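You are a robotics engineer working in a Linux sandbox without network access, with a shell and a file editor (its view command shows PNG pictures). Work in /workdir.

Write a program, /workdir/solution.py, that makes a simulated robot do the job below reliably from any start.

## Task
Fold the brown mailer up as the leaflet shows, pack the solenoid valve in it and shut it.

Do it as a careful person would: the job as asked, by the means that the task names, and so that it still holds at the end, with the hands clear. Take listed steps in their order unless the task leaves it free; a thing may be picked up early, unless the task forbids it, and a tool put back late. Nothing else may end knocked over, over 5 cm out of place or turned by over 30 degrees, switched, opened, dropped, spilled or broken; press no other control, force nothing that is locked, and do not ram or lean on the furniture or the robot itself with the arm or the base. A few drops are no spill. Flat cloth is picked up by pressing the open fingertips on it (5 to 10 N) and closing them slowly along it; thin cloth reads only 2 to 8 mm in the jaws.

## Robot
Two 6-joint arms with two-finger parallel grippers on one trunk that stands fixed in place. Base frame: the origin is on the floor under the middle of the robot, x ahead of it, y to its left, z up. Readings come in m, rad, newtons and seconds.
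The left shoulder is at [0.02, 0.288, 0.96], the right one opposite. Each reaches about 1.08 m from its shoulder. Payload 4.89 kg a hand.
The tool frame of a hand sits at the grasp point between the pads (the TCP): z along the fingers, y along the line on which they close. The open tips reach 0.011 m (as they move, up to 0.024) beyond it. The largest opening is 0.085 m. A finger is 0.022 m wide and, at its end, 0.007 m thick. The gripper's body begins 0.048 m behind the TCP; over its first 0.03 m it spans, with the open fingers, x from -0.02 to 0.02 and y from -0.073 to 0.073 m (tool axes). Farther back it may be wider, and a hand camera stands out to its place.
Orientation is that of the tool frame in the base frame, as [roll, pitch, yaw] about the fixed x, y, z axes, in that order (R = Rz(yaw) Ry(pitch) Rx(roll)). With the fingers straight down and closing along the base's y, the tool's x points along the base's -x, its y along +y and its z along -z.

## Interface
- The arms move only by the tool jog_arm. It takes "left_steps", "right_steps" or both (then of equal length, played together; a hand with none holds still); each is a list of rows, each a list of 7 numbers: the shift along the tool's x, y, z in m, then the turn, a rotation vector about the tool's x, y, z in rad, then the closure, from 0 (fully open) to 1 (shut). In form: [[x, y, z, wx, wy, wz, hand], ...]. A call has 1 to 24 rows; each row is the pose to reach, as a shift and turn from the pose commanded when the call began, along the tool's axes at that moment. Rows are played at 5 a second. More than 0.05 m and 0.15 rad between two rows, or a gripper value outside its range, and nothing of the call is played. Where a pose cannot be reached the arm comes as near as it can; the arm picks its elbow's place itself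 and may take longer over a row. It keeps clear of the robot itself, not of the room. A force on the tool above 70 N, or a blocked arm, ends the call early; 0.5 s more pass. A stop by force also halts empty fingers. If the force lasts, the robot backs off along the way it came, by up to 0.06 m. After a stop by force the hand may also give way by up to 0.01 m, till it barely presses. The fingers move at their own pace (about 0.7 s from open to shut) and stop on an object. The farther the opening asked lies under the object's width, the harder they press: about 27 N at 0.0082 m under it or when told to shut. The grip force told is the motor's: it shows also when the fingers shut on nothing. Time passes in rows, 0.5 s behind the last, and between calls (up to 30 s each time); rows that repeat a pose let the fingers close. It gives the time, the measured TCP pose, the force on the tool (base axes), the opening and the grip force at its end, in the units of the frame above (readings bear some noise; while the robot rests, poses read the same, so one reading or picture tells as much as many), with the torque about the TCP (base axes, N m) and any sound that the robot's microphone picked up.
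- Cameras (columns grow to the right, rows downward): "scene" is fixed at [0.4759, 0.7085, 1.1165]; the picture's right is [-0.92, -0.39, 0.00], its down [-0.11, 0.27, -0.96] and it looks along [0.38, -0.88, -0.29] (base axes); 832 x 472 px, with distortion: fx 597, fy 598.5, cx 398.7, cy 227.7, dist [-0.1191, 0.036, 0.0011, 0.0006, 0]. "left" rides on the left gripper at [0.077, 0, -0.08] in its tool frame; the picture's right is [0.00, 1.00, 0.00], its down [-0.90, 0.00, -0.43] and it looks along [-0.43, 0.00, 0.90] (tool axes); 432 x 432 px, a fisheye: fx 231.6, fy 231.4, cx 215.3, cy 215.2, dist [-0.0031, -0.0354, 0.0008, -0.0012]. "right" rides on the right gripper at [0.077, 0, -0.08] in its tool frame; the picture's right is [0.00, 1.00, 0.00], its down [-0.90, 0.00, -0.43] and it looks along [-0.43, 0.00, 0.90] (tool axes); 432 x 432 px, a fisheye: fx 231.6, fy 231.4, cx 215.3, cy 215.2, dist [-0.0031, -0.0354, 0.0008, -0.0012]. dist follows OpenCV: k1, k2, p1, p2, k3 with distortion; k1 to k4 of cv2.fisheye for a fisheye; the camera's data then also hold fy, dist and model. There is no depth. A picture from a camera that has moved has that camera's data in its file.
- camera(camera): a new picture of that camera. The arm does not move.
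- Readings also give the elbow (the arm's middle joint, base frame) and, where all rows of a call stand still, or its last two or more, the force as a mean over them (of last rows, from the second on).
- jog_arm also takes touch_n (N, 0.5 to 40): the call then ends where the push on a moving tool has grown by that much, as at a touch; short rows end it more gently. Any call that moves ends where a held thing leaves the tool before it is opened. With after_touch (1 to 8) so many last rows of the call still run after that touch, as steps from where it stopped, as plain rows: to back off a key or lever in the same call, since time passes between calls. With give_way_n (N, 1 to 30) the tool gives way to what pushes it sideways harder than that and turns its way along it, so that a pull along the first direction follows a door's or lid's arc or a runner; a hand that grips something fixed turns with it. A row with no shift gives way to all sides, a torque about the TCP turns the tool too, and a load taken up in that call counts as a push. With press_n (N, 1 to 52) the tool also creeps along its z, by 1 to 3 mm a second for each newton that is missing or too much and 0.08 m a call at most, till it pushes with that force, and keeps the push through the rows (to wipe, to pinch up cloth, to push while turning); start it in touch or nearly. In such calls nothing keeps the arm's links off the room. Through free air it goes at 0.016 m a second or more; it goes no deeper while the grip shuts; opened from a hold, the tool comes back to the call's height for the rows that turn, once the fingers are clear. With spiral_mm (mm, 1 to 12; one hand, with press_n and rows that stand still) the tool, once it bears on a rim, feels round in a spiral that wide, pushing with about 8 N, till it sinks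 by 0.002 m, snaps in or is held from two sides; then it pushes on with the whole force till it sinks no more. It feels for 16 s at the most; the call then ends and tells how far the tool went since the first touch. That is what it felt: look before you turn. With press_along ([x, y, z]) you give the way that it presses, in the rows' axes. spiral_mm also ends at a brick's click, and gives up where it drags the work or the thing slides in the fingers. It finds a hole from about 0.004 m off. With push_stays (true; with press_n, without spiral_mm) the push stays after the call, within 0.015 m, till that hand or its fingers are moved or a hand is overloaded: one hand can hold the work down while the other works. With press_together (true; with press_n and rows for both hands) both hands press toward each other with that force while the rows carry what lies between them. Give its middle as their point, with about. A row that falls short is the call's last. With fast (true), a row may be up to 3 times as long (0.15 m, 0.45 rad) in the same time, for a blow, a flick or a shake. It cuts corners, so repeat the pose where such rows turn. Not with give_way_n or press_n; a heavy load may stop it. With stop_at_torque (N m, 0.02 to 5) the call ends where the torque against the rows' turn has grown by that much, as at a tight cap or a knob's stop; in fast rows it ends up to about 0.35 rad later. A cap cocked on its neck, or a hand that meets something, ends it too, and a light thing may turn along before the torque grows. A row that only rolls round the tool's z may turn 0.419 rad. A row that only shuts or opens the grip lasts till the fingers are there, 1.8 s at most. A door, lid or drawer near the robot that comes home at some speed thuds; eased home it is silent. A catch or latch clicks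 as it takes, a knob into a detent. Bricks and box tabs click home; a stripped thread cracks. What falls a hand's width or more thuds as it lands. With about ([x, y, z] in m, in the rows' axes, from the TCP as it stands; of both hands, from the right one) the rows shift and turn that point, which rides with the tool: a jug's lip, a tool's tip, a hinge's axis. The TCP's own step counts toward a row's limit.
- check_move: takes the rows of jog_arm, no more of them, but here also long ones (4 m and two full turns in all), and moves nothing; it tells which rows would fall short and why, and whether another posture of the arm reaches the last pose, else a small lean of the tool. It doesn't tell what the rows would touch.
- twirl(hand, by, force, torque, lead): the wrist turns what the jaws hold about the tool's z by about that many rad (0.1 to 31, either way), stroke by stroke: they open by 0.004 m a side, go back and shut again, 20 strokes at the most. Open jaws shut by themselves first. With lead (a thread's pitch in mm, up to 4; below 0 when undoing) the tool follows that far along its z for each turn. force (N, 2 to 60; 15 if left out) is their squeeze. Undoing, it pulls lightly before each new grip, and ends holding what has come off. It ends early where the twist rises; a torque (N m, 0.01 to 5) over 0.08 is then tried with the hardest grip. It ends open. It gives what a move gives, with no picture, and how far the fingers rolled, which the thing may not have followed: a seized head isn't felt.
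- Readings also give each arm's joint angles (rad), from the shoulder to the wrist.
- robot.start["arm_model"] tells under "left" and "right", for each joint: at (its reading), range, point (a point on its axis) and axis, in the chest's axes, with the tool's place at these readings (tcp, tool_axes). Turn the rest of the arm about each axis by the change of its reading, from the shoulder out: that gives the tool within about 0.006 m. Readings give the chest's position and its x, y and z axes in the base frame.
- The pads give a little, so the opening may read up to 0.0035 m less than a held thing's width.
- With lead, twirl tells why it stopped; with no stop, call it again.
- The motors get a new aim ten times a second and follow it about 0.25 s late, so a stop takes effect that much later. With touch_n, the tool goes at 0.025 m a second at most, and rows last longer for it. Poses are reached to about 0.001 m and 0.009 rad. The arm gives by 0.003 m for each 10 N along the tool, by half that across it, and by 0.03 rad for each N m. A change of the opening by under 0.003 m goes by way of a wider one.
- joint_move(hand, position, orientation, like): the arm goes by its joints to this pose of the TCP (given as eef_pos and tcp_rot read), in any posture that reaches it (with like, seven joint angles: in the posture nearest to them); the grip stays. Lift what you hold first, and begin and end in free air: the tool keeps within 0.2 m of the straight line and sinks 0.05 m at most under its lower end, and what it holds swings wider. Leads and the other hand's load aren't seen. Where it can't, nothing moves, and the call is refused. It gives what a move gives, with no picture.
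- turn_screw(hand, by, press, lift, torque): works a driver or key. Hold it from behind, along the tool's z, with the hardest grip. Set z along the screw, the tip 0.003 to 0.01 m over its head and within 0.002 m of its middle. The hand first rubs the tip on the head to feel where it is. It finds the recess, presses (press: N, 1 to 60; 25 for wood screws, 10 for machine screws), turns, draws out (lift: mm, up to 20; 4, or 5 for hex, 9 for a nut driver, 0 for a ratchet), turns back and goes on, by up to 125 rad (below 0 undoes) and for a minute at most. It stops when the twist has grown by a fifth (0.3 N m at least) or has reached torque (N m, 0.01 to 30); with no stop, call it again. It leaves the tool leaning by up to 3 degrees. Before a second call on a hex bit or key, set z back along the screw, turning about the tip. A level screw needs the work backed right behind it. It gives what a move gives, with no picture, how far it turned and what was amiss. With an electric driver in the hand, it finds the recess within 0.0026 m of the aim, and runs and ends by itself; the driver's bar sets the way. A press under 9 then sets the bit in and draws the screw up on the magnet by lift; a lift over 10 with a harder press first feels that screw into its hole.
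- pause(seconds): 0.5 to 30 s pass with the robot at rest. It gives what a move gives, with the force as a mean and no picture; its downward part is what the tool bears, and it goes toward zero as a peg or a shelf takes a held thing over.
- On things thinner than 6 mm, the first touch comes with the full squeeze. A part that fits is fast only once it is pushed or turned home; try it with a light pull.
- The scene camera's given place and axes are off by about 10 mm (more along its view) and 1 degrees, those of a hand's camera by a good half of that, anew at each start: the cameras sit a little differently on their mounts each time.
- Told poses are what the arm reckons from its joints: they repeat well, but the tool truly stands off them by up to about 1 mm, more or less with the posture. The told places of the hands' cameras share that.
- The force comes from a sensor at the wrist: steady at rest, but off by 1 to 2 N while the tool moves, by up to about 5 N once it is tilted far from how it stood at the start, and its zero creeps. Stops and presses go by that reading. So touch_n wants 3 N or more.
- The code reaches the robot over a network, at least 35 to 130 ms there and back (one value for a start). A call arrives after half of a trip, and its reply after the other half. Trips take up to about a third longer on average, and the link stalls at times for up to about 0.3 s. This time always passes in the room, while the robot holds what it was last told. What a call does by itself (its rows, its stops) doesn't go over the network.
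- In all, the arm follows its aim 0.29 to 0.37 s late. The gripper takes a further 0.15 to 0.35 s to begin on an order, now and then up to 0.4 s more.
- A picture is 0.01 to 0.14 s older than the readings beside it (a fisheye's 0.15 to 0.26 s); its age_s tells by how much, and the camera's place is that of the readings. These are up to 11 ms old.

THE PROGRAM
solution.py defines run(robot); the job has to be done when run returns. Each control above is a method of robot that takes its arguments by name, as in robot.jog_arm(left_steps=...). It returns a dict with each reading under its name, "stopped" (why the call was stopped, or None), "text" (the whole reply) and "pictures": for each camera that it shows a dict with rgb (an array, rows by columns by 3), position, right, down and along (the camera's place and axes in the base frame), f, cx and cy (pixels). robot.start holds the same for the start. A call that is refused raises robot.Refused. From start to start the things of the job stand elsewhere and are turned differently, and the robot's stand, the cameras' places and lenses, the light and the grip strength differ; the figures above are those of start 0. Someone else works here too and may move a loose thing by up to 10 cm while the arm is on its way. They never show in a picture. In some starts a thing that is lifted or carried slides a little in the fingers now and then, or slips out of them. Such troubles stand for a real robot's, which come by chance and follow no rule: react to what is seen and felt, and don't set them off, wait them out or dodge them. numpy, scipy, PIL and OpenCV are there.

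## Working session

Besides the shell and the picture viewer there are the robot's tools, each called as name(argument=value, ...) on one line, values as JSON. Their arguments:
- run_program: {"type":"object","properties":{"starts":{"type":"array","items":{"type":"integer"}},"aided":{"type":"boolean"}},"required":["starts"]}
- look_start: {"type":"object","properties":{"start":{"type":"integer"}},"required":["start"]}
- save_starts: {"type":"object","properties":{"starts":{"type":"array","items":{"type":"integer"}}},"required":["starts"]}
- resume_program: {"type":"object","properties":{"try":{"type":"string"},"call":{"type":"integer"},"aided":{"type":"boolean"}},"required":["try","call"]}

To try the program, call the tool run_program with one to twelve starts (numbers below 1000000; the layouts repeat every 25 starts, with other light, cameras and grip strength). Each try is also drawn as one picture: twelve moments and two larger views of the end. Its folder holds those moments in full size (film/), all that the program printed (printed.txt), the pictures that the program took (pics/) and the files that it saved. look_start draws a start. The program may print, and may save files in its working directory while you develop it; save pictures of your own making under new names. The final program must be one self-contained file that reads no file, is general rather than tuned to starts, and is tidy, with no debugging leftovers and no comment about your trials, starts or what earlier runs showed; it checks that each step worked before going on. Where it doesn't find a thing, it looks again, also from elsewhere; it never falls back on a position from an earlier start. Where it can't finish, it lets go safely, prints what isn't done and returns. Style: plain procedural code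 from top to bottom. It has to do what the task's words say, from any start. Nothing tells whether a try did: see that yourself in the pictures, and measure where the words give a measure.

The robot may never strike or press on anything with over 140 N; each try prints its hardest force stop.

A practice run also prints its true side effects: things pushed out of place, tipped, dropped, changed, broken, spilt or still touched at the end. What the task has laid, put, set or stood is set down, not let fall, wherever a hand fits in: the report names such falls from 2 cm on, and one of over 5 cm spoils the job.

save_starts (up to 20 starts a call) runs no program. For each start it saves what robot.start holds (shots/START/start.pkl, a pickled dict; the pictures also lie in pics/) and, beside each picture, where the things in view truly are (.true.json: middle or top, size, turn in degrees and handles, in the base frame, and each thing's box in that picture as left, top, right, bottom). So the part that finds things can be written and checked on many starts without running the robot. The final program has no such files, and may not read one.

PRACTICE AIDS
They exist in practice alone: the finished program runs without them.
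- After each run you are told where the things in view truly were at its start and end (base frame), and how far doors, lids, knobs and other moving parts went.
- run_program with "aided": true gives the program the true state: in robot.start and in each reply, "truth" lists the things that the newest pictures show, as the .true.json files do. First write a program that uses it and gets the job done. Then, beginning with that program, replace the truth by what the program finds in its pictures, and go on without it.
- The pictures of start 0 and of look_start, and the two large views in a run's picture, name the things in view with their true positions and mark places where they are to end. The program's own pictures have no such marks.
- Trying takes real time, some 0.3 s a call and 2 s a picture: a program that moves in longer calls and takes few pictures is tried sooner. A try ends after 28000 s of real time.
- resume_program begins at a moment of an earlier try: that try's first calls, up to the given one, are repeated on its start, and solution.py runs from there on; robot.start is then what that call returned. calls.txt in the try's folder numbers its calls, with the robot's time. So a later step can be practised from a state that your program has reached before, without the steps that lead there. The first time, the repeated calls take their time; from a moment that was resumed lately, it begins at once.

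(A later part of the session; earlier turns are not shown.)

```bash
cd /workdir && cat build.sh && wc -l src/*.py && cat src/a_motion.py src/b_model.py
```

```text
#!/bin/bash
# usage: build.sh RUNFILE...   (development build with dbg.py)
cd /workdir; cat src/a_motion.py src/b_model.py src/c_vision.py src/d_steps.py > solution.py
for f in "$@"; do cat src/$f.py >> solution.py; done; python3 -m py_compile solution.py
  193 src/a_motion.py
   88 src/aided.py
   66 src/b_model.py
  213 src/c_vision.py
  370 src/d_steps.py
   89 src/dbg.py
  221 src/e_run.py
   40 src/x.py
 1280 total
"""Folds the mailer, packs the solenoid valve in it and shuts it.

The blank is slid to the table's front edge, where a finger can get under its panels.
Places on it are given in mm in its own frame M: x to the right, y towards the lid, z up from the table.
A pose is a pair: the tool frame in the base frame, and the closure of the fingers.
"""
import re
from types import SimpleNamespace

import cv2
import numpy as np
from scipy.spatial.transform import Rotation

TABLE = 0.740
OPENING = 85.4
HANDS = ('left', 'right')
SIGN = {'left': -1, 'right': 1}
OTHER = {'left': 'right', 'right': 'left'}
UP = np.array([0, 0, 1.0])
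RIGHT_SHOULDER = np.array([0.06, -0.42, TABLE])

S = SimpleNamespace()


class Failed(Exception):
    """A step cannot be finished."""


# ---------------------------------------------------------------- geometry

def unit(v):
    return np.asarray(v, float) / np.linalg.norm(v)


def rot(axis, degrees):
    return Rotation.from_rotvec(unit(axis) * np.radians(degrees)).as_matrix()


def frame(R=np.eye(3), p=(0, 0, 0)):
    T = np.eye(4)
    T[:3, :3], T[:3, 3] = R, p
    return T


def lying(x, y, yaw):
    """The frame of a thing that lies on the table."""
    return frame(rot(UP, yaw), [x, y, TABLE])


def yaw_of(T):
    return np.degrees(np.arctan2(T[1, 0], T[0, 0]))


def wrap(degrees):
    return (degrees + 180) % 360 - 180


def to_base(M, mm):
    return np.asarray(mm, float) / 1000 @ M[:3, :3].T + M[:3, 3]


def to_local(M, points):
    return (np.asarray(points, float) - M[:3, 3]) @ M[:3, :3] * 1000


def gap(A, B):
    return np.linalg.norm(A[:3, 3] - B[:3, 3]), Rotation.from_matrix(A[:3, :3].T @ B[:3, :3]).magnitude()


def between(A, B, t):
    turn = Rotation.from_matrix(A[:3, :3].T @ B[:3, :3]).as_rotvec()
    return frame(A[:3, :3] @ Rotation.from_rotvec(turn * t).as_matrix(), A[:3, 3] + t * (B[:3, 3] - A[:3, 3]))


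# ---------------------------------------------------------------- hand poses

def tip_reach(width):
    """How far (mm) the fingertips stand beyond the TCP at an opening."""
    return np.sqrt(57.5 ** 2 - (width / 2 - 5.7) ** 2) - 33


def lean(side, tilt, roll=0):
    """Tool axes of a hand that leans towards the azimuth `side`; at roll 0 its camera is on the low side."""
    return rot(UP, side) @ rot([0, 1, 0], tilt) @ np.diag([1.0, -1, -1]) @ rot(UP, roll)


def sided(hand, side, tilt, roll=0):
    """lean() as written for the right hand, mirrored for the left."""
    return lean(side, tilt, roll) if hand == 'right' else lean(180 - side, tilt, -roll)


def tool(M, tip, axes, width=0):
    """The pose with the middle of the fingertips at `tip`."""
    return M @ frame(axes, (np.asarray(tip, float) - axes[:, 2] * tip_reach(width)) / 1000), 1 - width / OPENING


def touch(M, point, normal, axes):
    """The pose in which the shut fingertips just touch a plane."""
    x, y, z = np.abs(unit(normal) @ axes)
    return tool(M, np.asarray(point, float) + unit(normal) * (11 * x + max(7.5 * y, 13.5 * y - 10 * z)), axes)


def raised(pose, mm):
    return frame(p=UP * mm / 1000) @ pose[0], pose[1]


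def drawn(pose, mm):
    return pose[0] @ frame(p=-UP * mm / 1000), pose[1]


def opened(pose, width):
    return pose[0], 1 - width / OPENING


# ---------------------------------------------------------------- moving

def measured(hand):
    return frame(Rotation.from_euler('xyz', S.last[hand + '_tcp_rot']).as_matrix(), S.last[hand + '_eef_pos'])


def opening(hand):
    return S.last[hand + '_width'] * 1000


def tip_height(hand):
    return (to_base(measured(hand), UP * tip_reach(opening(hand)))[2] - TABLE) * 1000


def resync(hand):
    S.aim[hand] = measured(hand), S.aim[hand][1]


def interpolate(ways, step):
    """Rows that take the hands through their poses together, in steps that jog_arm accepts."""
    rows, at = [], {hand: S.aim[hand] for hand in ways}
    for i in range(max(map(len, ways.values()))):
        to = {hand: way[min(i, len(way) - 1)] for hand, way in ways.items()}
        gaps = np.array([gap(at[hand][0], to[hand][0]) for hand in ways])
        count = max(1, int(np.ceil((gaps / [step / 1000, 0.14]).max() - 0.01)))
        for t in np.arange(1, count + 1) / count:
            rows.append({hand: (between(at[hand][0], to[hand][0], t), at[hand][1] + t * (to[hand][1] - at[hand][1])) for hand in ways})
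        at = to
    return rows


def as_step(hand, pose):
    T = np.linalg.inv(S.aim[hand][0]) @ pose[0]
    return [*T[:3, 3].tolist(), *Rotation.from_matrix(T[:3, :3]).as_rotvec().tolist(), float(np.clip(pose[1], 0, 1))]


def move(step=40, rest=0, carrying=False, **options):
    """Takes `left` and `right` through a pose or a list of poses; False where a touch or a lost load ended it."""
    ways = {hand: options.pop(hand) for hand in HANDS if hand in options}
    rows = interpolate({hand: way if isinstance(way, list) else [way] for hand, way in ways.items()}, step)
    rows += rows[-1:] * rest
    while rows:
        rows = interpolate({hand: [row[hand] for row in rows] for hand in ways}, step)
        call, rows = rows[:24], rows[24:]
        S.last = S.robot.jog_arm(**{hand + '_steps': [as_step(hand, row[hand]) for row in call] for hand in ways}, **options)
        note()
        S.clicks += ''.join(re.findall('heard:.*', S.last['text'])).count('click')
        S.aim.update(call[-1])
        stopped = S.last['stopped']
        for hand in ways:
            if stopped or 'press_n' in options or hand + ' hand out of reach' in S.last['text']:
                resync(hand)
        if not stopped:
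            continue
        lost = 'left the tool' in stopped
        if lost and not carrying:
            rows = call[max(1, int(re.search(r'row (\d+)', stopped)[1]) - 1):] + rows
        elif lost or 'touch_n' in options:
            return False
        else:
            raise Failed('an arm was stopped: ' + stopped)
    return True


def wait(seconds):
    S.last = S.robot.pause(seconds=seconds)
    note()


def press(hand, newtons):
    """Presses straight down, and keeps doing so until the hand is moved."""
    down = S.aim[hand][0][:3, :3].T @ -UP
    move(**{hand: S.aim[hand]}, rest=6, press_n=newtons, push_stays=True, press_along=down.tolist())


def let_go(hand, mm=25):
    """Lifts a pressing hand; the arm's give is gone then, so its aim is known again."""
    move(**{hand: raised(S.aim[hand], mm)}, rest=2)
    resync(hand)


# ---------------------------------------------------------------- the mailer's shape

THICK = 3


def mirrored(half):
    return half + [(-x, y) for x, y in half[::-1]]


def mailer_parts():
    """name -> (parent, a point of the crease, its axis, outline when flat)"""
    parts = {'base': (None, None, None, mirrored([(93.2, -54), (93.2, 54)])),
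             'front wall': ('base', (0, -54), (-1, 0, 0), mirrored([(90, -108.6), (90, -54)])),
             'back wall': ('base', (0, 54), (1, 0, 0), mirrored([(90, 54), (90, 108.5)])),
             'lid': ('back wall', (0, 108.5), (1, 0, 0), mirrored([(82, 108.5), (82, 213.5)])),
             'tuck flap': ('lid', (0, 213.5), (1, 0, 0), mirrored([(78, 213.5), (78, 242), (75.5, 251.5), (68.5, 258.7), (59, 261.3)]))}
    ear = [(90, 57.2), (135, 57.2), (139.8, 61), (139.8, 91.5), (115, 106.3), (90, 107.2)]
    sides = {'front ear': ('front wall', 90, [(x, -y) for x, y in ear]),
             'back ear': ('back wall', 90, ear),
             'outer wall': ('base', 93.2, [(93.2, -55.3), (148.2, -55.3), (148.2, 55.3), (93.2, 55.3)]),
             'wall top': ('outer wall', 148.2, [(148.2, -51.5), (155, -51.5), (155, 51.5), (148.2, 51.5)]),
             'inner wall': ('wall top', 155, [(155, -51.5), (207.6, -48.7), (207.6, 48.7), (155, 51.5)]),
             'wing': ('lid', 82, [(82, 111.5), (92, 114.5), (102, 121.5), (111, 131.5), (120, 143.5), (128, 156), (128, 191), (82, 207)])}
    for side, s in SIGN.items():
        for name, (parent, x, outline) in sides.items():
            parent = f'{side} {parent}' if parent in sides else parent
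            parts[f'{side} {name}'] = parent, (s * x, 0), (0, -s, 0), [(s * a, b) for a, b in outline]
    return parts


def shape(parts):
    """Adds points along each part's rim, with the rim's outward direction."""
    model = {}
    for name, (parent, point, axis, outline) in parts.items():
        corners = np.array(outline, float)
        rim, outward = [], []
        for a, b in zip(corners, np.roll(corners, -1, 0)):
            count = int(np.linalg.norm(b - a) / 4) + 1
            normal = unit([b[1] - a[1], a[0] - b[0], 0])
            rim += [[*(a + (b - a) * (i + 0.5) / count), 0] for i in range(count)]
            outward += [normal * np.sign(normal[:2] @ (a - corners.mean(0)))] * count
        model[name] = SimpleNamespace(parent=parent, point=point, axis=axis, corners=corners, rim=np.array(rim), outward=np.array(outward))
    return model


MAILER = shape(mailer_parts())


def part_frames(M, fold):
    """For each part, what takes its flat coordinates (mm) to the base frame."""
    frames = {}
    for name, part in MAILER.items():
        if part.parent is None:
            frames[name] = M @ np.diag([0.001, 0.001, 0.001, 1]) @ frame(p=UP * THICK / 2)
        elif name in fold:
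            R, p = rot(part.axis, fold[name]), np.array([*part.point, 0.0])
            frames[name] = frames[part.parent] @ frame(R, p - R @ p)
        else:
            frames[name] = frames[part.parent]
    return frames


def placed(F, points):
    return points @ F[:3, :3].T + F[:3, 3]
```

```bash
cd /workdir && cat src/c_vision.py src/dbg.py
```

```text
# ---------------------------------------------------------------- seeing

TABLE_COLOUR = np.array([79, 111, 112])
HIDDEN, TOP, FLOOR, CARD, GREY = range(5)


def as_view(hand, picture):
    """A hand camera's picture, balanced on the table's colour, with its pixels sorted into classes."""
    rgb = cv2.GaussianBlur(picture['rgb'].astype(np.float32), (0, 0), 0.7) + 1
    contrast = lambda a, b: (rgb[..., a] - rgb[..., b]) / (rgb[..., a] + rgb[..., b])
    teal = (contrast(0, 1) < -0.1) & (abs(contrast(1, 2)) < 0.08) & (rgb[..., 1] > 40)
    if teal.sum() > 2000:
        rgb *= (TABLE_COLOUR / np.median(rgb[teal], 0)).astype(np.float32)
    warm, lit = contrast(0, 2), rgb.max(2) > 25
    kind = np.full(warm.shape, GREY, np.uint8)
    kind[lit & (contrast(0, 1) < -0.09) & (abs(contrast(1, 2)) < 0.08)] = TOP
    kind[lit & (warm > 0.08) & (warm < 0.19) & (rgb[..., 0] < 95)] = FLOOR
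    kind[lit & ((warm > 0.22) | (warm > 0.15) & (rgb[..., 0] > 105))] = CARD
    kind[cv2.morphologyEx(np.uint8(kind == GREY), cv2.MORPH_TOPHAT, np.ones((5, 5))) > 0] = HIDDEN
    kind[np.hypot(*(np.indices(warm.shape) - 215)) > 235] = HIDDEN
    axes = np.column_stack([picture[key] for key in ('right', 'down', 'along')])
    view = SimpleNamespace(hand=hand, told=frame(axes, picture['position']), warm=warm, kind=kind, dist=picture['dist'],
                           focal=np.array([picture['f'], picture['fy']]), centre=np.array([picture['cx'], picture['cy']]))
    inner, tip = opening(hand) / 2 - 3, tip_reach(opening(hand)) + 4
    finger = [(inner, tip), (inner + 19, tip), (inner + 19, tip - 36), (inner + 38, tip - 42), (inner + 45, -90), (-1, -90), (-1, -50), (inner, tip - 44)]
    for side in (-1, 1):
        for x in (-13, 0, 13, 18):
            cv2.fillPoly(kind, [np.int32(project(view, to_base(measured(hand), [(x, side * y, z) for y, z in finger])))], HIDDEN)
    return view


def look(hands=HANDS):
    views = []
    for hand in hands:
        S.last = S.robot.camera(camera=hand)
        views.append(as_view(hand, S.last['pictures'][hand]))
        keep(hand)
    return views


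def camera_frame(view, mounts=None):
    mount = (mounts or S.mounts)[view.hand]
    return view.told @ frame(Rotation.from_rotvec(np.radians(mount[3:])).as_matrix(), mount[:3] / 1000)


def project(view, points, mounts=None):
    C = camera_frame(view, mounts)
    P = (points - C[:3, 3]) @ C[:3, :3]
    r = np.hypot(P[..., 0], P[..., 1]) + 1e-9
    angle = np.minimum(np.arctan2(r, P[..., 2]), 1.35)
    bent = angle * np.polyval([*view.dist[::-1], 1], angle ** 2)
    return P[..., :2] * (bent / r)[..., None] * view.focal + view.centre


def sample(image, pixels, way=cv2.INTER_NEAREST):
    return cv2.remap(image, pixels.astype(np.float32), None, way)


def table_grid(xs, ys, mm):
    """Points over the table at a height; rows run along y."""
    return np.stack(np.broadcast_arrays(xs[None, :], ys[:, None], TABLE + mm / 1000), -1)


def seen_at(view, points):
    """The pixel classes at points that the camera does not see too obliquely."""
    sight = camera_frame(view)[:3, 3] - points
    return sample(view.kind, project(view, points)) * (np.hypot(sight[..., 0], sight[..., 1]) < 1.6 * sight[..., 2])


def search(views, layers, xs, ys, yaws):
    """Tries a template at every place and turn; a layer is (points in mm, their height, the worth of each pixel class)."""
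    cell = (xs[1] - xs[0]) * 1000
    half = int(max(np.linalg.norm(points, axis=1).max() for points, _, _ in layers) / cell) + 2
    wide = [np.arange(-half, len(v) + half) * cell / 1000 + v[0] for v in (xs, ys)]
    maps = [np.float32(sum(np.array(worth)[seen_at(view, table_grid(*wide, z))] for view in views)) for _, z, worth in layers]
    best = -np.inf, None
    for yaw in yaws:
        score = 0
        for (points, _, _), evidence in zip(layers, maps):
            template = np.zeros((2 * half + 1,) * 2, np.float32)
            cells = np.round(points @ rot(UP, yaw)[:2, :2].T / cell).astype(int) + half
            np.add.at(template, (cells[:, 1], cells[:, 0]), 1)
            score = score + cv2.matchTemplate(evidence, template, cv2.TM_CCORR)
        row, column = np.unravel_index(score.argmax(), score.shape)
        if score[row, column] > best[0]:
            best = score[row, column], lying(xs[column], ys[row], yaw)
    return best[0] / sum(len(points) for points, _, _ in layers), best[1]


def covered(view, frames):
    """The pixels that the mailer covers."""
    mask = np.zeros(view.kind.shape, np.uint8)
    for name, part in MAILER.items():
        for z in (-THICK / 2, THICK / 2):
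            cv2.fillPoly(mask, [np.int32(project(view, placed(frames[name], part.rim + z * UP)) * 16)], 1, shift=4)
    return mask


def agreement(views, M, fold):
    frames = part_frames(M, fold)
    return sum(np.array([0, -1, -1, 1, -0.5])[view.kind[covered(view, frames) > 0]].sum() for view in views)


def outline_matches(view, frames, reach):
    """Where the mailer's silhouette stands against the table: per part, its points, their normals and the edge found along these."""
    mask, eye = covered(view, frames), camera_frame(view)[:3, 3]
    offsets = np.arange(-reach - 3, reach + 3.1, 0.5)
    matches = []
    for name, part in MAILER.items():
        F = frames[name]
        sight = placed(np.linalg.inv(F), eye) - part.rim
        rise = -np.sign(sight[:, 2] * (sight * part.outward).sum(1))[:, None] * UP
        points = part.rim + rise * THICK / 2
        pixels, along, beyond = project(view, placed(F, np.stack([points, points + np.cross(UP, part.outward), points + part.outward + rise])))
        normals = (along - pixels)[:, ::-1] * [1, -1]
        normals *= (np.sign((normals * (beyond - pixels)).sum(1)) / (np.linalg.norm(normals, axis=1) + 1e-9))[:, None]
        line = pixels[:, None] + offsets[None, :, None] * normals[:, None]
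        warm, kind = sample(view.warm, line, cv2.INTER_LINEAR), sample(view.kind, line)
        fall = (warm[:, 4:-8] - warm[:, 8:-4]) * ((kind[:, 1:-11] == CARD) & (kind[:, 11:-1] == TOP))
        peak = (fall * (1 - 0.5 * abs(offsets[6:-6]) / reach)).argmax(1)
        window = np.maximum(warm[:, 5:-7] - warm[:, 7:-5], 0) ** 2 * (abs(np.arange(fall.shape[1]) - peak[:, None]) <= 3)
        found = window @ offsets[6:-6] / (window.sum(1) + 1e-12)
        keep = (fall.max(1) > 0.05) & (sample(mask, line[:, len(offsets) // 2 + 5][None])[0] == 0)
        if keep.any():
            matches.append((name, points[keep], normals[keep], (pixels + found[:, None] * normals)[keep]))
    return matches


def fit(views, M, fold, slack, calibrate=False):
    """Lays the mailer's silhouette on the pictures; gives its frame, its folds and how many points fit in each picture.

    `slack` tells by how many degrees each fold may be off. With `calibrate` the cameras' mounts are found too.
    """
    names = list(slack)
    spread = np.array([20, 20, 8, *slack.values()] + [5, 5, 5, 0.6, 0.6, 0.6] * 2 * calibrate, float)

    def state(x):
        moved = M @ frame(rot(UP, x[2]), [x[0] / 1000, x[1] / 1000, 0])
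        return moved, {**fold, **{name: fold.get(name, 0) + x[3 + i] for i, name in enumerate(names)}}

    def errors(x):
        frames = part_frames(*state(x))
        mounts = dict(zip(HANDS, x[-12:].reshape(2, 6))) if calibrate else None
        return [((project(view, np.vstack([placed(frames[name], points) for name, points, _, _ in found]), mounts)
                  - np.vstack([m[3] for m in found])) * np.vstack([m[2] for m in found])).sum(1) if found else np.zeros(0)
                for view, found in zip(views, matches)]

    x = np.zeros(len(spread))
    for reach in (12, 10, 7, 5, 3, 3):
        if calibrate:
            S.mounts = dict(zip(HANDS, x[-12:].reshape(2, 6)))
        matches = [outline_matches(view, part_frames(*state(x)), reach) for view in views]
        error = np.concatenate(errors(x))
        slope = np.column_stack([(np.concatenate(errors(x + 0.01 * e)) - error) / 0.01 for e in np.eye(len(x))])
        change = np.zeros(len(x))
        for _ in range(4):
            weight = 0.5 / (1 + ((error + slope @ change) / (reach / 4)) ** 2)
            change = -np.linalg.solve(slope.T * weight @ slope + np.diag(spread ** -2), slope.T * weight @ error + x / spread ** 2)
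        x = x + change
    return (*state(x), [int((abs(error) < 1).sum()) for error in errors(x)])


def face_points(part, spacing):
    low, high = part.corners.min(0), part.corners.max(0)
    grid = np.mgrid[low[0] + spacing / 2:high[0]:spacing, low[1] + spacing / 2:high[1]:spacing].reshape(2, -1).T
    return np.array([[x, y, 0] for x, y in grid if cv2.pointPolygonTest(np.float32(part.corners), (x, y), False) > 0])


def search_mailer(views, fold):
    frames = part_frames(np.eye(4), fold)
    points = np.vstack([placed(frames[name], face_points(part, 5)) for name, part in MAILER.items()]) * 1000
    levels = np.round(points[:, 2] / 15)
    layers = [(points[levels == level, :2], points[levels == level, 2].mean(), [0, -1, -0.5, 1, 0]) for level in np.unique(levels)]
    return search(views, layers, np.arange(0.5, 1.05, 0.005), np.arange(-0.45, 0.45, 0.005), range(0, 360, 5))


def search_valve(views, xs, ys, yaws):
    patch = lambda x, y0, y1: np.mgrid[-x:x + 1:3, y0:y1 + 1:3].reshape(2, -1).T
    barbs, around = patch(36, -18, -12), patch(48, -43, 41)
    away = np.maximum(abs(around[:, 0]) - 17, abs(around[:, 1] + 2) - 28)
    around = around[(away > 5) & (away < 15) & (abs(around[:, 1] + 15) > 11)]
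    return search(views, [(patch(15, -28, -4), 27, [0, -1, 0, 1, -0.3]), (patch(13.5, 0, 24), 26, [0, -1, 0, -1, 1]),
                          (barbs[abs(barbs[:, 0]) > 20], 13, [0, -1, 0, 1, -0.3]), (around[::2], 15, [0, 1, -1, -0.8, -1])], xs, ys, yaws)


def span(middle, half, step):
    return middle + np.arange(-half, half + step / 2, step)


def find_valve(views, enough=0.63):
    """The valve's frame from the picture that shows it best, or None."""
    found = []
    for view in views:
        _, V = search_valve([view], np.arange(S.edge, 1.05, 0.003), np.arange(-0.7, 0.45, 0.003), range(0, 360, 15))
        found.append(search_valve([view], span(V[0, 3], 0.008, 0.001), span(V[1, 3], 0.008, 0.001), span(yaw_of(V), 18, 3)))
    score, V = max(found, key=lambda hit: hit[0])
    log('valve score %.2f' % score)
    return V if score > enough else None


def table_edge(views):
    """Where along x the table's top begins, from cameras that stand over it."""
    xs, ys = np.arange(0.40, 0.85, 0.0005), np.arange(-0.35, 0.35, 0.005)
    found = []
    for view in views:
        pixels = project(view, table_grid(xs, ys, 0))
        warm, kind = sample(view.warm, pixels, cv2.INTER_LINEAR), sample(view.kind, pixels)
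        fall = (warm[:, 8:-16] - warm[:, 16:-8]) * ((kind[:, :-24] == FLOOR) & (kind[:, 24:] == TOP))
        edge = xs[12:-12][fall.argmax(1)]
        found += list(edge[(fall.max(1) > 0.1) & (edge < camera_frame(view)[0, 3] - 0.01)])
    return np.median(found) if len(found) > 30 else None


import pickle
SHORT = {'front wall': 'F', 'back wall': 'B', 'lid': 'lid', 'tuck flap': 'tuck', 'left front ear': 'LFe', 'right front ear': 'RFe', 'left back ear': 'LBe', 'right back ear': 'RBe',
         'left outer wall': 'Lo', 'left wall top': 'Lt', 'left inner wall': 'Li', 'right outer wall': 'Ro', 'right wall top': 'Rt', 'right inner wall': 'Ri', 'left lid wing': 'Lw', 'right lid wing': 'Rw'}
D = SimpleNamespace(calls=0, truth={}, records=[], last_look=-9)


def log(*a):
    with open('log.txt', 'a') as f:
        print(*a, file=f)


def take_truth(r):
    for t in r.get('truth', []):
        D.truth[t['name']] = t


def note():
    D.calls += 1
    D.truth = {}
    take_truth(S.last)
    extra = [l for l in S.last['text'].split('\n') if not l.startswith(('clock', 'chest', 'left_', 'right_', 'left joints', 'right joints'))]
    if extra:
        log('   !', D.calls, [e[:110] for e in extra])


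def true_frame():
    t = D.truth
    m = t['brown mailer']
    yaw = np.radians(m['yaw'])
    c = np.array(m['centre'])
    num = 0j
    for name, p in {'left outer wall': -93.2, 'right outer wall': 93.2, 'front wall': -54j, 'back wall': 54j}.items():
        if 'brown mailer ' + name in t:
            d = np.array(t['brown mailer ' + name]['pivot']) - c
            num += complex(d[0], d[1]) * np.conj(p)
    if num != 0:
        yaw += 0.5 * np.angle(num * np.exp(-1j * yaw))
    return lying(c[0], c[1], np.degrees(yaw))


def show(label, M=None):
    t = D.truth
    s = f"[{D.calls} {S.last.get('clock', 0):.0f}s] {label}:"
    if 'brown mailer' in t:
        m = t['brown mailer']
        s += f" box {m['centre']} y{m['yaw']:.0f}" + (f" t{m['tilt']}" if m['tilt'] else '')
    s += ' ' + ' '.join(f"{k}={t['brown mailer ' + n]['now']:.0f}" for n, k in SHORT.items() if 'brown mailer ' + n in t and abs(t['brown mailer ' + n]['now']) > 2.5)
    if M is not None:
        for h in HANDS:
            tip = to_local(M, to_base(measured(h), UP * tip_reach(opening(h))))
            F = M[:3, :3].T @ np.array(S.last.get(h + '_mean force', S.last[h + '_ft_force']))
            if tip[2] < 155:
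                s += ' | %s %.0f,%.0f,%.1f F%.0f,%.0f,%.0f w%.0f' % (h[0], *tip, *F, opening(h))
    log(s)


def keep(hand):
    D.calls += 1
    if D.last_look != D.calls - 1:
        D.truth = {}
    D.last_look = D.calls
    take_truth(S.last)
    D.records.append(dict(call=D.calls, hand=hand, last={k: v for k, v in S.last.items() if k != 'pictures'}, pic=S.last['pictures'][hand],
                          fold=dict(S.fold), mailer=getattr(S, 'mailer', None), edge=getattr(S, 'edge', None), mounts=dict(S.mounts)))


def compare(label, *more):
    s = f"[{D.calls} {S.last.get('clock', 0):.0f}s] == {label} at {S.mailer[0, 3] - S.edge if S.edge else 0:.3f},{S.mailer[1, 3]:.3f},{yaw_of(S.mailer):.1f}"
    if 'brown mailer' in D.truth:
        T = true_frame()
        s += ' err %.1f,%.1f,%.1f' % (*to_local(T, S.mailer[:3, 3])[:2], wrap(yaw_of(S.mailer) - yaw_of(T)))
    for n, a in S.fold.items():
        k = n.replace(' wing', ' lid wing')
        t = D.truth.get('brown mailer ' + k)
        if more and isinstance(more[-1], dict) and n in more[-1] or t and abs(t['now'] - a) > 6:
            s += f" {SHORT[k]}={a:.0f}" + (f"/{t['now']:.0f}" if t else '')
    log(s, *[m for m in more if not isinstance(m, dict)])


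_run = run


def run(robot):
    try:
        _run(robot)
    finally:
        pickle.dump(D.records, open('records.pkl', 'wb'))
```

```bash
cd /workdir && cat src/d_steps.py
```

```text
# ---------------------------------------------------------------- sliding the blank

FOLLOW_SHIFT, FOLLOW_TURN, FOLLOW_ONE = 0.68, 0.56, 0.8
MIDDLE = [0, 45, 0]


def sliders(middle, angle):
    """Both hands' poses over the blank, 160 mm apart."""
    F = lying(middle[0], middle[1], -90)
    return {hand: touch(F, rot(UP, angle) @ [SIGN[hand] * 80, 0, 4], UP, sided(hand, -50, 20)) for hand in HANDS}


def next_stroke(M, goal):
    """The shift and turn of the blank's middle for one stroke; long turns are made farther from the edge."""
    turn = wrap(yaw_of(goal) - yaw_of(M))
    shift = to_base(goal, MIDDLE) + [0.035 * (abs(turn) > 50), 0, 0] - to_base(M, MIDDLE)
    return shift * min(1, 0.12 / max(np.linalg.norm(shift), 1e-6)), np.clip(turn, -45, 45)


def stroke(M, shift, turn):
    """Two fingertips press on the blank and drag it; it follows only a part of their way."""
    drag, swing = shift / FOLLOW_SHIFT, turn / FOLLOW_TURN
    start = to_base(M, MIDDLE) - (drag - shift) / 2
    start[0] = max(start[0], S.edge + 0.015 + 0.08 * abs(np.sin(np.radians(swing / 2))) - min(drag[0], 0))
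    path = [sliders(start + t * drag, (t - 0.5) * swing) for t in np.linspace(0, 1, 9)]
    down = (path[0]['left'][0][:3, :3].T @ -UP).tolist()
    move(**{hand: [raised(path[0][hand], mm) for mm in (70, 12, 0)] for hand in HANDS})
    move(**path[0], rest=3, press_n=20, press_along=down)
    sunk = {hand: (S.aim[hand][0] - path[0][hand][0])[2, 3] * 1000 for hand in HANDS}
    move(**{hand: [raised(row[hand], sunk[hand]) for row in path[1:]] for hand in HANDS}, press_n=20, press_along=down)
    show('dragged', M)
    move(**{hand: raised(S.aim[hand], 50) for hand in HANDS}, rest=2)
    for hand in HANDS:
        resync(hand)


def drag(M, shift):
    """One fingertip presses on the base and drags the mailer, however far it is folded."""
    at = lambda z: touch(M, [0, 5, z], UP, lean(-90, 14))
    down = (at(0)[0][:3, :3].T @ -UP).tolist()
    move(right=[at(130), at(60), at(5)])
    move(right=at(5), rest=4, press_n=20, press_along=down)
    move(right=(frame(p=shift / FOLLOW_ONE) @ S.aim['right'][0], 1), step=10, press_n=20, press_along=down)
    let_go('right', 130)


# ---------------------------------------------------------------- walls and ears

def lookout(M, hand):
    return tool(M, [SIGN[hand] * 175, -30, 165], sided(hand, -30, 25, 60))


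def hold_base(M, hand, y):
    """The way of a hand that comes to hold the base down."""
    return [touch(M, [SIGN[hand] * x, v, z], UP, sided(hand, -20, 29, 70)) for x, v, z in ((60, -10, 110), (33, y, 60), (33, y, 6))]


def lid_lifter(M, angle):
    """The left fingertips behind the back wall and lid; they work their way in as these rise."""
    a = np.radians(angle)
    keys = [0, 40, 75, 90, 100, 110, 120, 140]
    x, out, behind, side, tilt = (np.interp(angle, keys, values) for values in (
        [-66, -55, -55, -55, -55, -60, -66, -66], [174, 174, 170, 165, 125, 80, 46, 44], [26, 24, 16, 10, 10, 11, 12, 11],
        [172, 175, 172, 150, 150, 150, 155, 165], [60, 60, 60, 58, 55, 48, 42, 35]))
    y, z = 54 + out * np.cos(a) + behind * np.sin(a), 1.5 + out * np.sin(a) - behind * np.cos(a)
    return tool(M, [x, y, max(z, 13)], lean(side, tilt, 180))


def fold_back_wall(M):
    """Pressing the overhanging front down tips the lid up, so that a finger gets under the tuck flap."""
    from_front = lambda y, z: touch(M, [0, y, z], UP, lean(-90, 60))
    beside = lambda z: tool(M, [-110, 228, z], lean(172, 60, 180))
    move(left=[tool(M, [-160, 100, 110], lean(180, 30, -120)), beside(45), beside(16)], right=[from_front(-80, 80), from_front(-80, 30), from_front(-80, 5)])
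    move(right=from_front(-80, -13), step=5)
    show('seesaw', M)
    move(left=lid_lifter(M, 0))
    move(right=[from_front(-80, 25), from_front(10, 25), from_front(10, 5)], step=20)
    show('under', M)
    press('right', 25)
    move(left=[lid_lifter(M, a) for a in (*range(20, 80, 10), *range(80, 146, 5))])
    wait(4)
    show('back', M)
    move(left=[tool(M, [-70, 50, 56], lean(165, 45, 180)), tool(M, [-90, 85, 52], lean(165, 55, 180)), tool(M, [-170, 100, 70], lean(180, 55, 180))], step=20)
    let_go('right')
    move(left=[tool(M, [-200, 40, 110], lean(180, 40, -130)), lookout(M, 'left')], right=[from_front(-30, 60), lookout(M, 'right')])


def front_lifter(M, angle):
    a = np.radians(angle)
    out, behind = (np.interp(angle, [0, 40, 100, 140], values) for values in ([36, 38, 42, 42], [23, 13, 9, 2]))
    return tool(M, [-40, -54 - out * np.cos(a) - behind * np.sin(a), 1.5 + out * np.sin(a) - behind * np.cos(a)], lean(-90, np.interp(angle, [0, 40], [42, 50])))


def fold_front_wall(M):
    under = raised(front_lifter(M, 0), -22)
    move(left=[tool(M, [-110, -130, 90], lean(-90, 42)), drawn(under, 90), under], right=hold_base(M, 'right', 18))
    press('right', 30)
    move(left=[front_lifter(M, a) for a in (*range(0, 140, 10), 141)])
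    wait(4)
    show('front', M)
    move(left=[front_lifter(M, a) for a in range(130, 59, -10)] + [tool(M, [-100, -110, 50], lean(-90, 50))])
    leave_base(M, 'right')


def leave_base(M, holder):
    let_go(holder, 40)
    worker = OTHER[holder]
    move(**{holder: [hold_base(M, holder, 0)[0], lookout(M, holder)], worker: [raised(S.aim[worker], 60), lookout(M, worker)]})


def ear_pusher(M, hand, back, angle, clear=0):
    """The fingertips on the outside of an ear that is folded by `angle`."""
    s, t = SIGN[hand], 1 if back else -1
    wall, a = np.radians([78, angle])
    up, inward, out = np.array([0, t * np.cos(wall), np.sin(wall)]), np.array([0, -t * np.sin(wall), np.cos(wall)]), np.array([s, 0, 0])
    normal = out * np.sin(a) - inward * np.cos(a)
    point = np.array([s * 90, t * 54, 1.5]) + up * 18 + (out * np.cos(a) + inward * np.sin(a)) * 33 + normal * (1.5 + clear)
    side, tilt = (np.interp(angle, [0, 60, 110, 155], values) for values in (
        ([15, 0, -40, -70], [45, 42, 30, 22]) if back else ([-50, -20, 0, 20], [25, 22, 18, 10])))
    return touch(M, point, normal, sided(hand, side, tilt, 90 + side))


def fold_ears(M, hand):
    """Card springs back by more than a third, so each ear is folded far over and held there."""
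    holder = OTHER[hand]
    move(**{holder: hold_base(M, holder, 5), hand: tool(M, [SIGN[hand] * 200, 0, 90], sided(hand, 0, 30, 90))})
    press(holder, 25)
    for back in (True, False):
        start = ear_pusher(M, hand, back, 0, 12)
        move(**{hand: [drawn(start, 70), start] + [ear_pusher(M, hand, back, a) for a in (*range(0, 160, 15), 162)]})
        wait(4)
        show('ear', M)
        move(**{hand: [ear_pusher(M, hand, back, a) for a in range(140, 79, -15)] + [drawn(ear_pusher(M, hand, back, 80), 70)]})
    leave_base(M, holder)


def side_lifter(M, hand, angle, edge):
    """The fingertips under a side flap, where it overhangs the table's edge at y = `edge`."""
    a = np.radians(angle)
    behind = np.interp(angle, [0, 45, 90], [23, 22, 16])
    x, z = 93.2 + 45 * np.cos(a) + behind * np.sin(a), 1.5 + 45 * np.sin(a) - behind * np.cos(a)
    y = np.interp(angle, [20, 60], [min(-44, edge - 13), -35])
    return tool(M, [SIGN[hand] * x, y, z], sided(hand, np.interp(angle, [0, 90], [-90, -70]), 55))


def raise_side(M, hand):
    holder = OTHER[hand]
    x = SIGN[hand] * 138
    edge = (S.edge - to_base(M, [x, 0, 0])[0]) * 1000
    at = lambda angle: side_lifter(M, hand, angle, edge)
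    move(**{holder: hold_base(M, holder, 5), hand: [tool(M, [x, y, z], lean(-90, 55)) for y, z in ((-95, 60), (-78, -28))]})
    press(holder, 25)
    move(**{hand: [raised(at(0), -6)] + [at(a) for a in range(0, 91, 10)]})
    wait(4)
    show('side', M)
    move(**{hand: [at(a) for a in range(80, 39, -10)] + [drawn(at(40), 60)]})
    leave_base(M, holder)


# ---------------------------------------------------------------- rolling the side walls in

ROLL = [(190, 62, 60), (163, 70, 60), (148, 84, 55), (128, 94, 50), (107, 96, 45), (90, 94, 40), (74, 88, 35), (60, 78, 30), (50, 64, 25), (48, 50, 15), (49, 36, 5), (49, 23, 0)]


def roller(M, hand, x, z, tilt, width=48):
    """Jaws astride a side wall, the inner fingertip at (x, z)."""
    s, a = SIGN[hand], np.radians(tilt)
    tip = [s * (x + np.cos(a) * width / 2), 0, z - np.sin(a) * width / 2]
    return tool(M, tip, rot([1, 0, 0], 8) @ sided(hand, 0, tilt, 90), width)


def on_roof(M, hand, z):
    return touch(M, [SIGN[hand] * 83, 0, z], UP, rot([1, 0, 0], 8) @ sided(hand, 0, 10, 90))


def hold_ears(M, hand):
    """Pushing both ears of one side down stands the front and back wall upright."""
    at = lambda z, width: tool(M, [SIGN[hand] * 90, 0, z], sided(hand, 0, 0), width)
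    move(**{hand: [at(110, 44), at(62, 44)]}, rest=1)
    for z, width in ((53, 44), (48, 38), (44, 30), (40, 20)):
        move(**{hand: at(z, width)}, rest=2)
    press(hand, 20)
    show('ears held', M)


def ease_ears(hand):
    """Lets the walls back by a few degrees, or their corners would get under the side wall's top."""
    goal = tip_height(hand) + 4.2
    move(**{hand: raised(S.aim[hand], 9)}, rest=2)
    for _ in range(4):
        if abs(goal - tip_height(hand)) > 0.5:
            move(**{hand: raised(S.aim[hand], goal - tip_height(hand))}, rest=2)


def roll_side(M, hand):
    """Rolls a side over its ears, squeezes the inner wall upright and presses its tabs into their slots."""
    holder, clicks, first = OTHER[hand], S.clicks, hand == HANDS[0]
    if first:
        hold_ears(M, holder)
    else:
        move(**{holder: [on_roof(M, holder, 110), on_roof(M, holder, 59)]})
        press(holder, 25)
    move(**{hand: [tool(M, [SIGN[hand] * 220, -30, 100], sided(hand, -10, 55, 80), 48), roller(M, hand, *ROLL[0])]})
    move(**{hand: [roller(M, hand, *key) for key in ROLL[1:7]]}, step=10)
    if first:
        ease_ears(holder)
    show('eased', M)
    move(**{hand: [roller(M, hand, *key) for key in ROLL[7:]]}, step=8)
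    show('rolled', M)
    move(**{hand: [roller(M, hand, 95.5 - max(width, 10), 23, 0, width) for width in (42, 38, 34, 30, 26, 22, 18, 14, 10, 5)]}, rest=4)
    show('squeezed', M)
    move(**{hand: roller(M, hand, 75, 19, 0, 30)}, rest=4)
    move(**{hand: [roller(M, hand, 75, 90, 0, 30), on_roof(M, hand, 90)]}, rest=4)
    show('released', M)
    move(**{hand: on_roof(M, hand, 60)})
    press(hand, 20)
    show('roof', M)
    let_go(hand)
    let_go(holder, 40)
    move(**{h: [raised(S.aim[h], 40), lookout(M, h)] for h in HANDS})
    return S.clicks > clicks


# ---------------------------------------------------------------- the valve

def valve_grip(V):
    """The grip across the coil: the frame of the fingertips, and the hand's lean towards its camera and across that.

    The camera is turned towards the robot and away from the box; far out, the hand leans back to reach.
    """
    G = lying(*to_base(V, [0, 11, 0])[:2], yaw_of(V))
    if G[:2, 1] @ [1, 0.6] < 0:
        G = G @ frame(rot(UP, 180))
    shoulder = to_local(G, RIGHT_SHOULDER)
    need = np.degrees(np.arcsin(np.clip((np.linalg.norm(shoulder) - 890) / 260, 0, 0.45)))
    pitch, skew = max(15, -need * unit(shoulder)[1]), need * unit(shoulder)[0]
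    return SimpleNamespace(frame=G, pitch=pitch, skew=skew, height=6 + 30 * abs(np.sin(np.radians(skew))), middle=to_local(G, V[:3, 3]))


def valve_hand(grip, G, z, width=0, skew=0):
    """The hand with the valve's underside `z` above the table."""
    return opened(tool(G, [0, 0, z + grip.height], rot([0, 1, 0], skew) @ lean(-90, grip.pitch), 30), width)


def pick_valve(V):
    """Grips and lifts the valve after a last look from close by; gives the grip, or None."""
    at = lambda z, width=62: valve_hand(grip, grip.frame, z, width, grip.skew)
    for _ in range(4):
        grip = valve_grip(V)
        move(right=[at(130), at(35)], rest=2)
        V, before = find_valve(look(['right']), 0.5), V
        if V is not None and gap(V, before)[0] < 0.012 and gap(V, before)[1] < 0.2:
            break
        move(right=at(130))
        if V is None:
            return None
    else:
        return None
    grip = valve_grip(V)
    move(right=at(30))
    if move(right=at(0), touch_n=10):
        move(right=at(0, 0), rest=4, carrying=True)
        show('gripped', V)
        S.carrying = 24 < opening('right') < 36
        if S.carrying and move(right=at(15, 0), carrying=True):
            return grip
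    S.carrying = False
    move(right=opened(S.aim['right'], 62), rest=3)
    move(right=at(130))
    return None


def put_valve(grip, G, way, floor):
    """Carries the valve along `way` and sets it down at G, on a floor that high; False if it slipped out."""
    at = lambda z, width=0: valve_hand(grip, G, floor + z, width)
    arrived = move(right=way + [at(14)], step=25, carrying=True) and opening('right') > 24
    if arrived:
        move(right=at(-4), touch_n=4, carrying=True)
        show('set down', G)
    move(right=opened(S.aim['right'], 50), rest=3)
    S.carrying = False
    resync('right')
    move(right=raised(S.aim['right'], 130 - tip_height('right')))
    return arrived


# ---------------------------------------------------------------- the lid

def wing_pusher(M, hand, angle, clear=0):
    s, a = SIGN[hand], np.radians(angle)
    normal = np.array([s * np.sin(a), np.cos(a), 0])
    point = np.array([s * (82 + 33 * np.cos(a)), 56 - 33 * np.sin(a), 116]) + normal * (1.5 + clear)
    side = np.interp(angle, [0, 60, 110, 155], [20, 0, -40, -65])
    return touch(M, point, normal, sided(hand, side, 45, 90 + side))


def fold_wing(M, hand):
    """One hand pinches the upright lid while the other folds a wing far over."""
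    holder = OTHER[hand]
    pinch = lambda z, width: tool(M, [SIGN[holder] * 35, 56, z], sided(holder, 0, 25), width)
    start = wing_pusher(M, hand, 0, 12)
    move(**{holder: [raised(lookout(M, holder), 70), pinch(235, 40), pinch(148, 40)],
            hand: [tool(M, [SIGN[hand] * 190, 30, 175], sided(hand, 0, 35, 90)), drawn(start, 70), start]})
    move(**{holder: pinch(148, 0)}, rest=3)
    show('pinched', M)
    move(**{hand: [wing_pusher(M, hand, a) for a in (*range(0, 160, 15), 166)]})
    wait(4)
    show('wing', M)
    move(**{hand: [wing_pusher(M, hand, a) for a in range(150, 79, -15)] + [drawn(wing_pusher(M, hand, 80), 70)]})
    move(**{holder: [pinch(148, 40)] * 3 + [pinch(235, 40), raised(lookout(M, holder), 70), lookout(M, holder)], hand: lookout(M, hand)})


def heading(angle):
    """The direction that leans by `angle` from upright towards the front."""
    return rot([1, 0, 0], angle) @ UP


def on_flap(lid, flap, along, off=0):
    return np.array([0, 55, 56]) + 105 * heading(lid) + along * heading(lid + flap) + off * heading(lid + flap - 90)


def astride(tilt):
    return rot([1, 0, 0], tilt) @ lean(0, 0)


def backstop(M, y):
    return touch(M, [0, y, 43], [0, 1, 0], lean(160, 45, -70))


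def crease_flap(M):
    """The right hand pinches the tuck flap, bends it in and then bends the lid forward with it."""
    pinch = lambda lid, flap, width=0, along=10: tool(M, on_flap(lid, flap, along), astride(lid + flap), width)
    brace = lambda z: touch(M, [-89, -25, z], UP, lean(180, 25, -90))
    move(right=[raised(lookout(M, 'right'), 70), pinch(0, 0, 30, 70), pinch(0, 0, 30)], left=[brace(120), brace(90), brace(59)])
    press('left', 20)
    move(right=pinch(0, 0), rest=3)
    show('flap pinched', M)
    move(right=[pinch(*key) for key in ((-3, 10), (-8, 25), (-10, 45), (-10, 60), (-10, 80), (-10, 101))])
    wait(2)
    show('flap', M)
    move(right=pinch(3, 88), step=20)
    let_go('left', 20)
    move(left=lookout(M, 'left'))
    move(right=[pinch(*key) for key in ((15, 76), (30, 61), (40, 52), (48, 45))], step=20)
    wait(2)
    move(right=[pinch(35, 55), pinch(25, 56)], step=20)
    move(right=[pinch(25, 56, 30)] * 3 + [pinch(25, 56, 30, 75), lookout(M, 'right')])


def shut_lid(M):
    """With the left hand behind the box, the right straddles the lid's corner: one finger bends the flap in, the other lowers the lid."""
    at = lambda point, tilt: tool(M, point + heading(tilt - 90) * 22, astride(tilt), 44)
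    tuck = [at(on_flap(lid, flap, 35, 1.5), tilt) for lid, flap, tilt in (
        (24, 57, 8), (36, 68, 8), (45, 85, 8), (50, 102, 10), (54, 112, 18), (60, 112, 24), (65, 110, 28))]
    home = [at([0, y, z], tilt) for y, z, tilt in ((-49, 66, 21), (-54, 65, 14), (-56, 65, 7), (-58, 64, 0), (-58, 58, 0))]
    move(left=[tool(M, [-140, 90, 90], lean(160, 45, -70)), backstop(M, 80), backstop(M, 62)], right=[raised(lookout(M, 'right'), 50), raised(tuck[0], 50), raised(tuck[0], 15)])
    move(left=backstop(M, 50), step=5)
    move(right=tuck, step=6)
    show('tucked', M)
    move(right=home, step=4)
    press('right', 12)
    wait(5)
    show('shut', M)
    tucked = tip_height('right') < 58
    let_go('right', 40)
    move(left=[backstop(M, 80), raised(backstop(M, 80), 80), lookout(M, 'left')], right=lookout(M, 'right'))
    wait(5)
    return tucked
```

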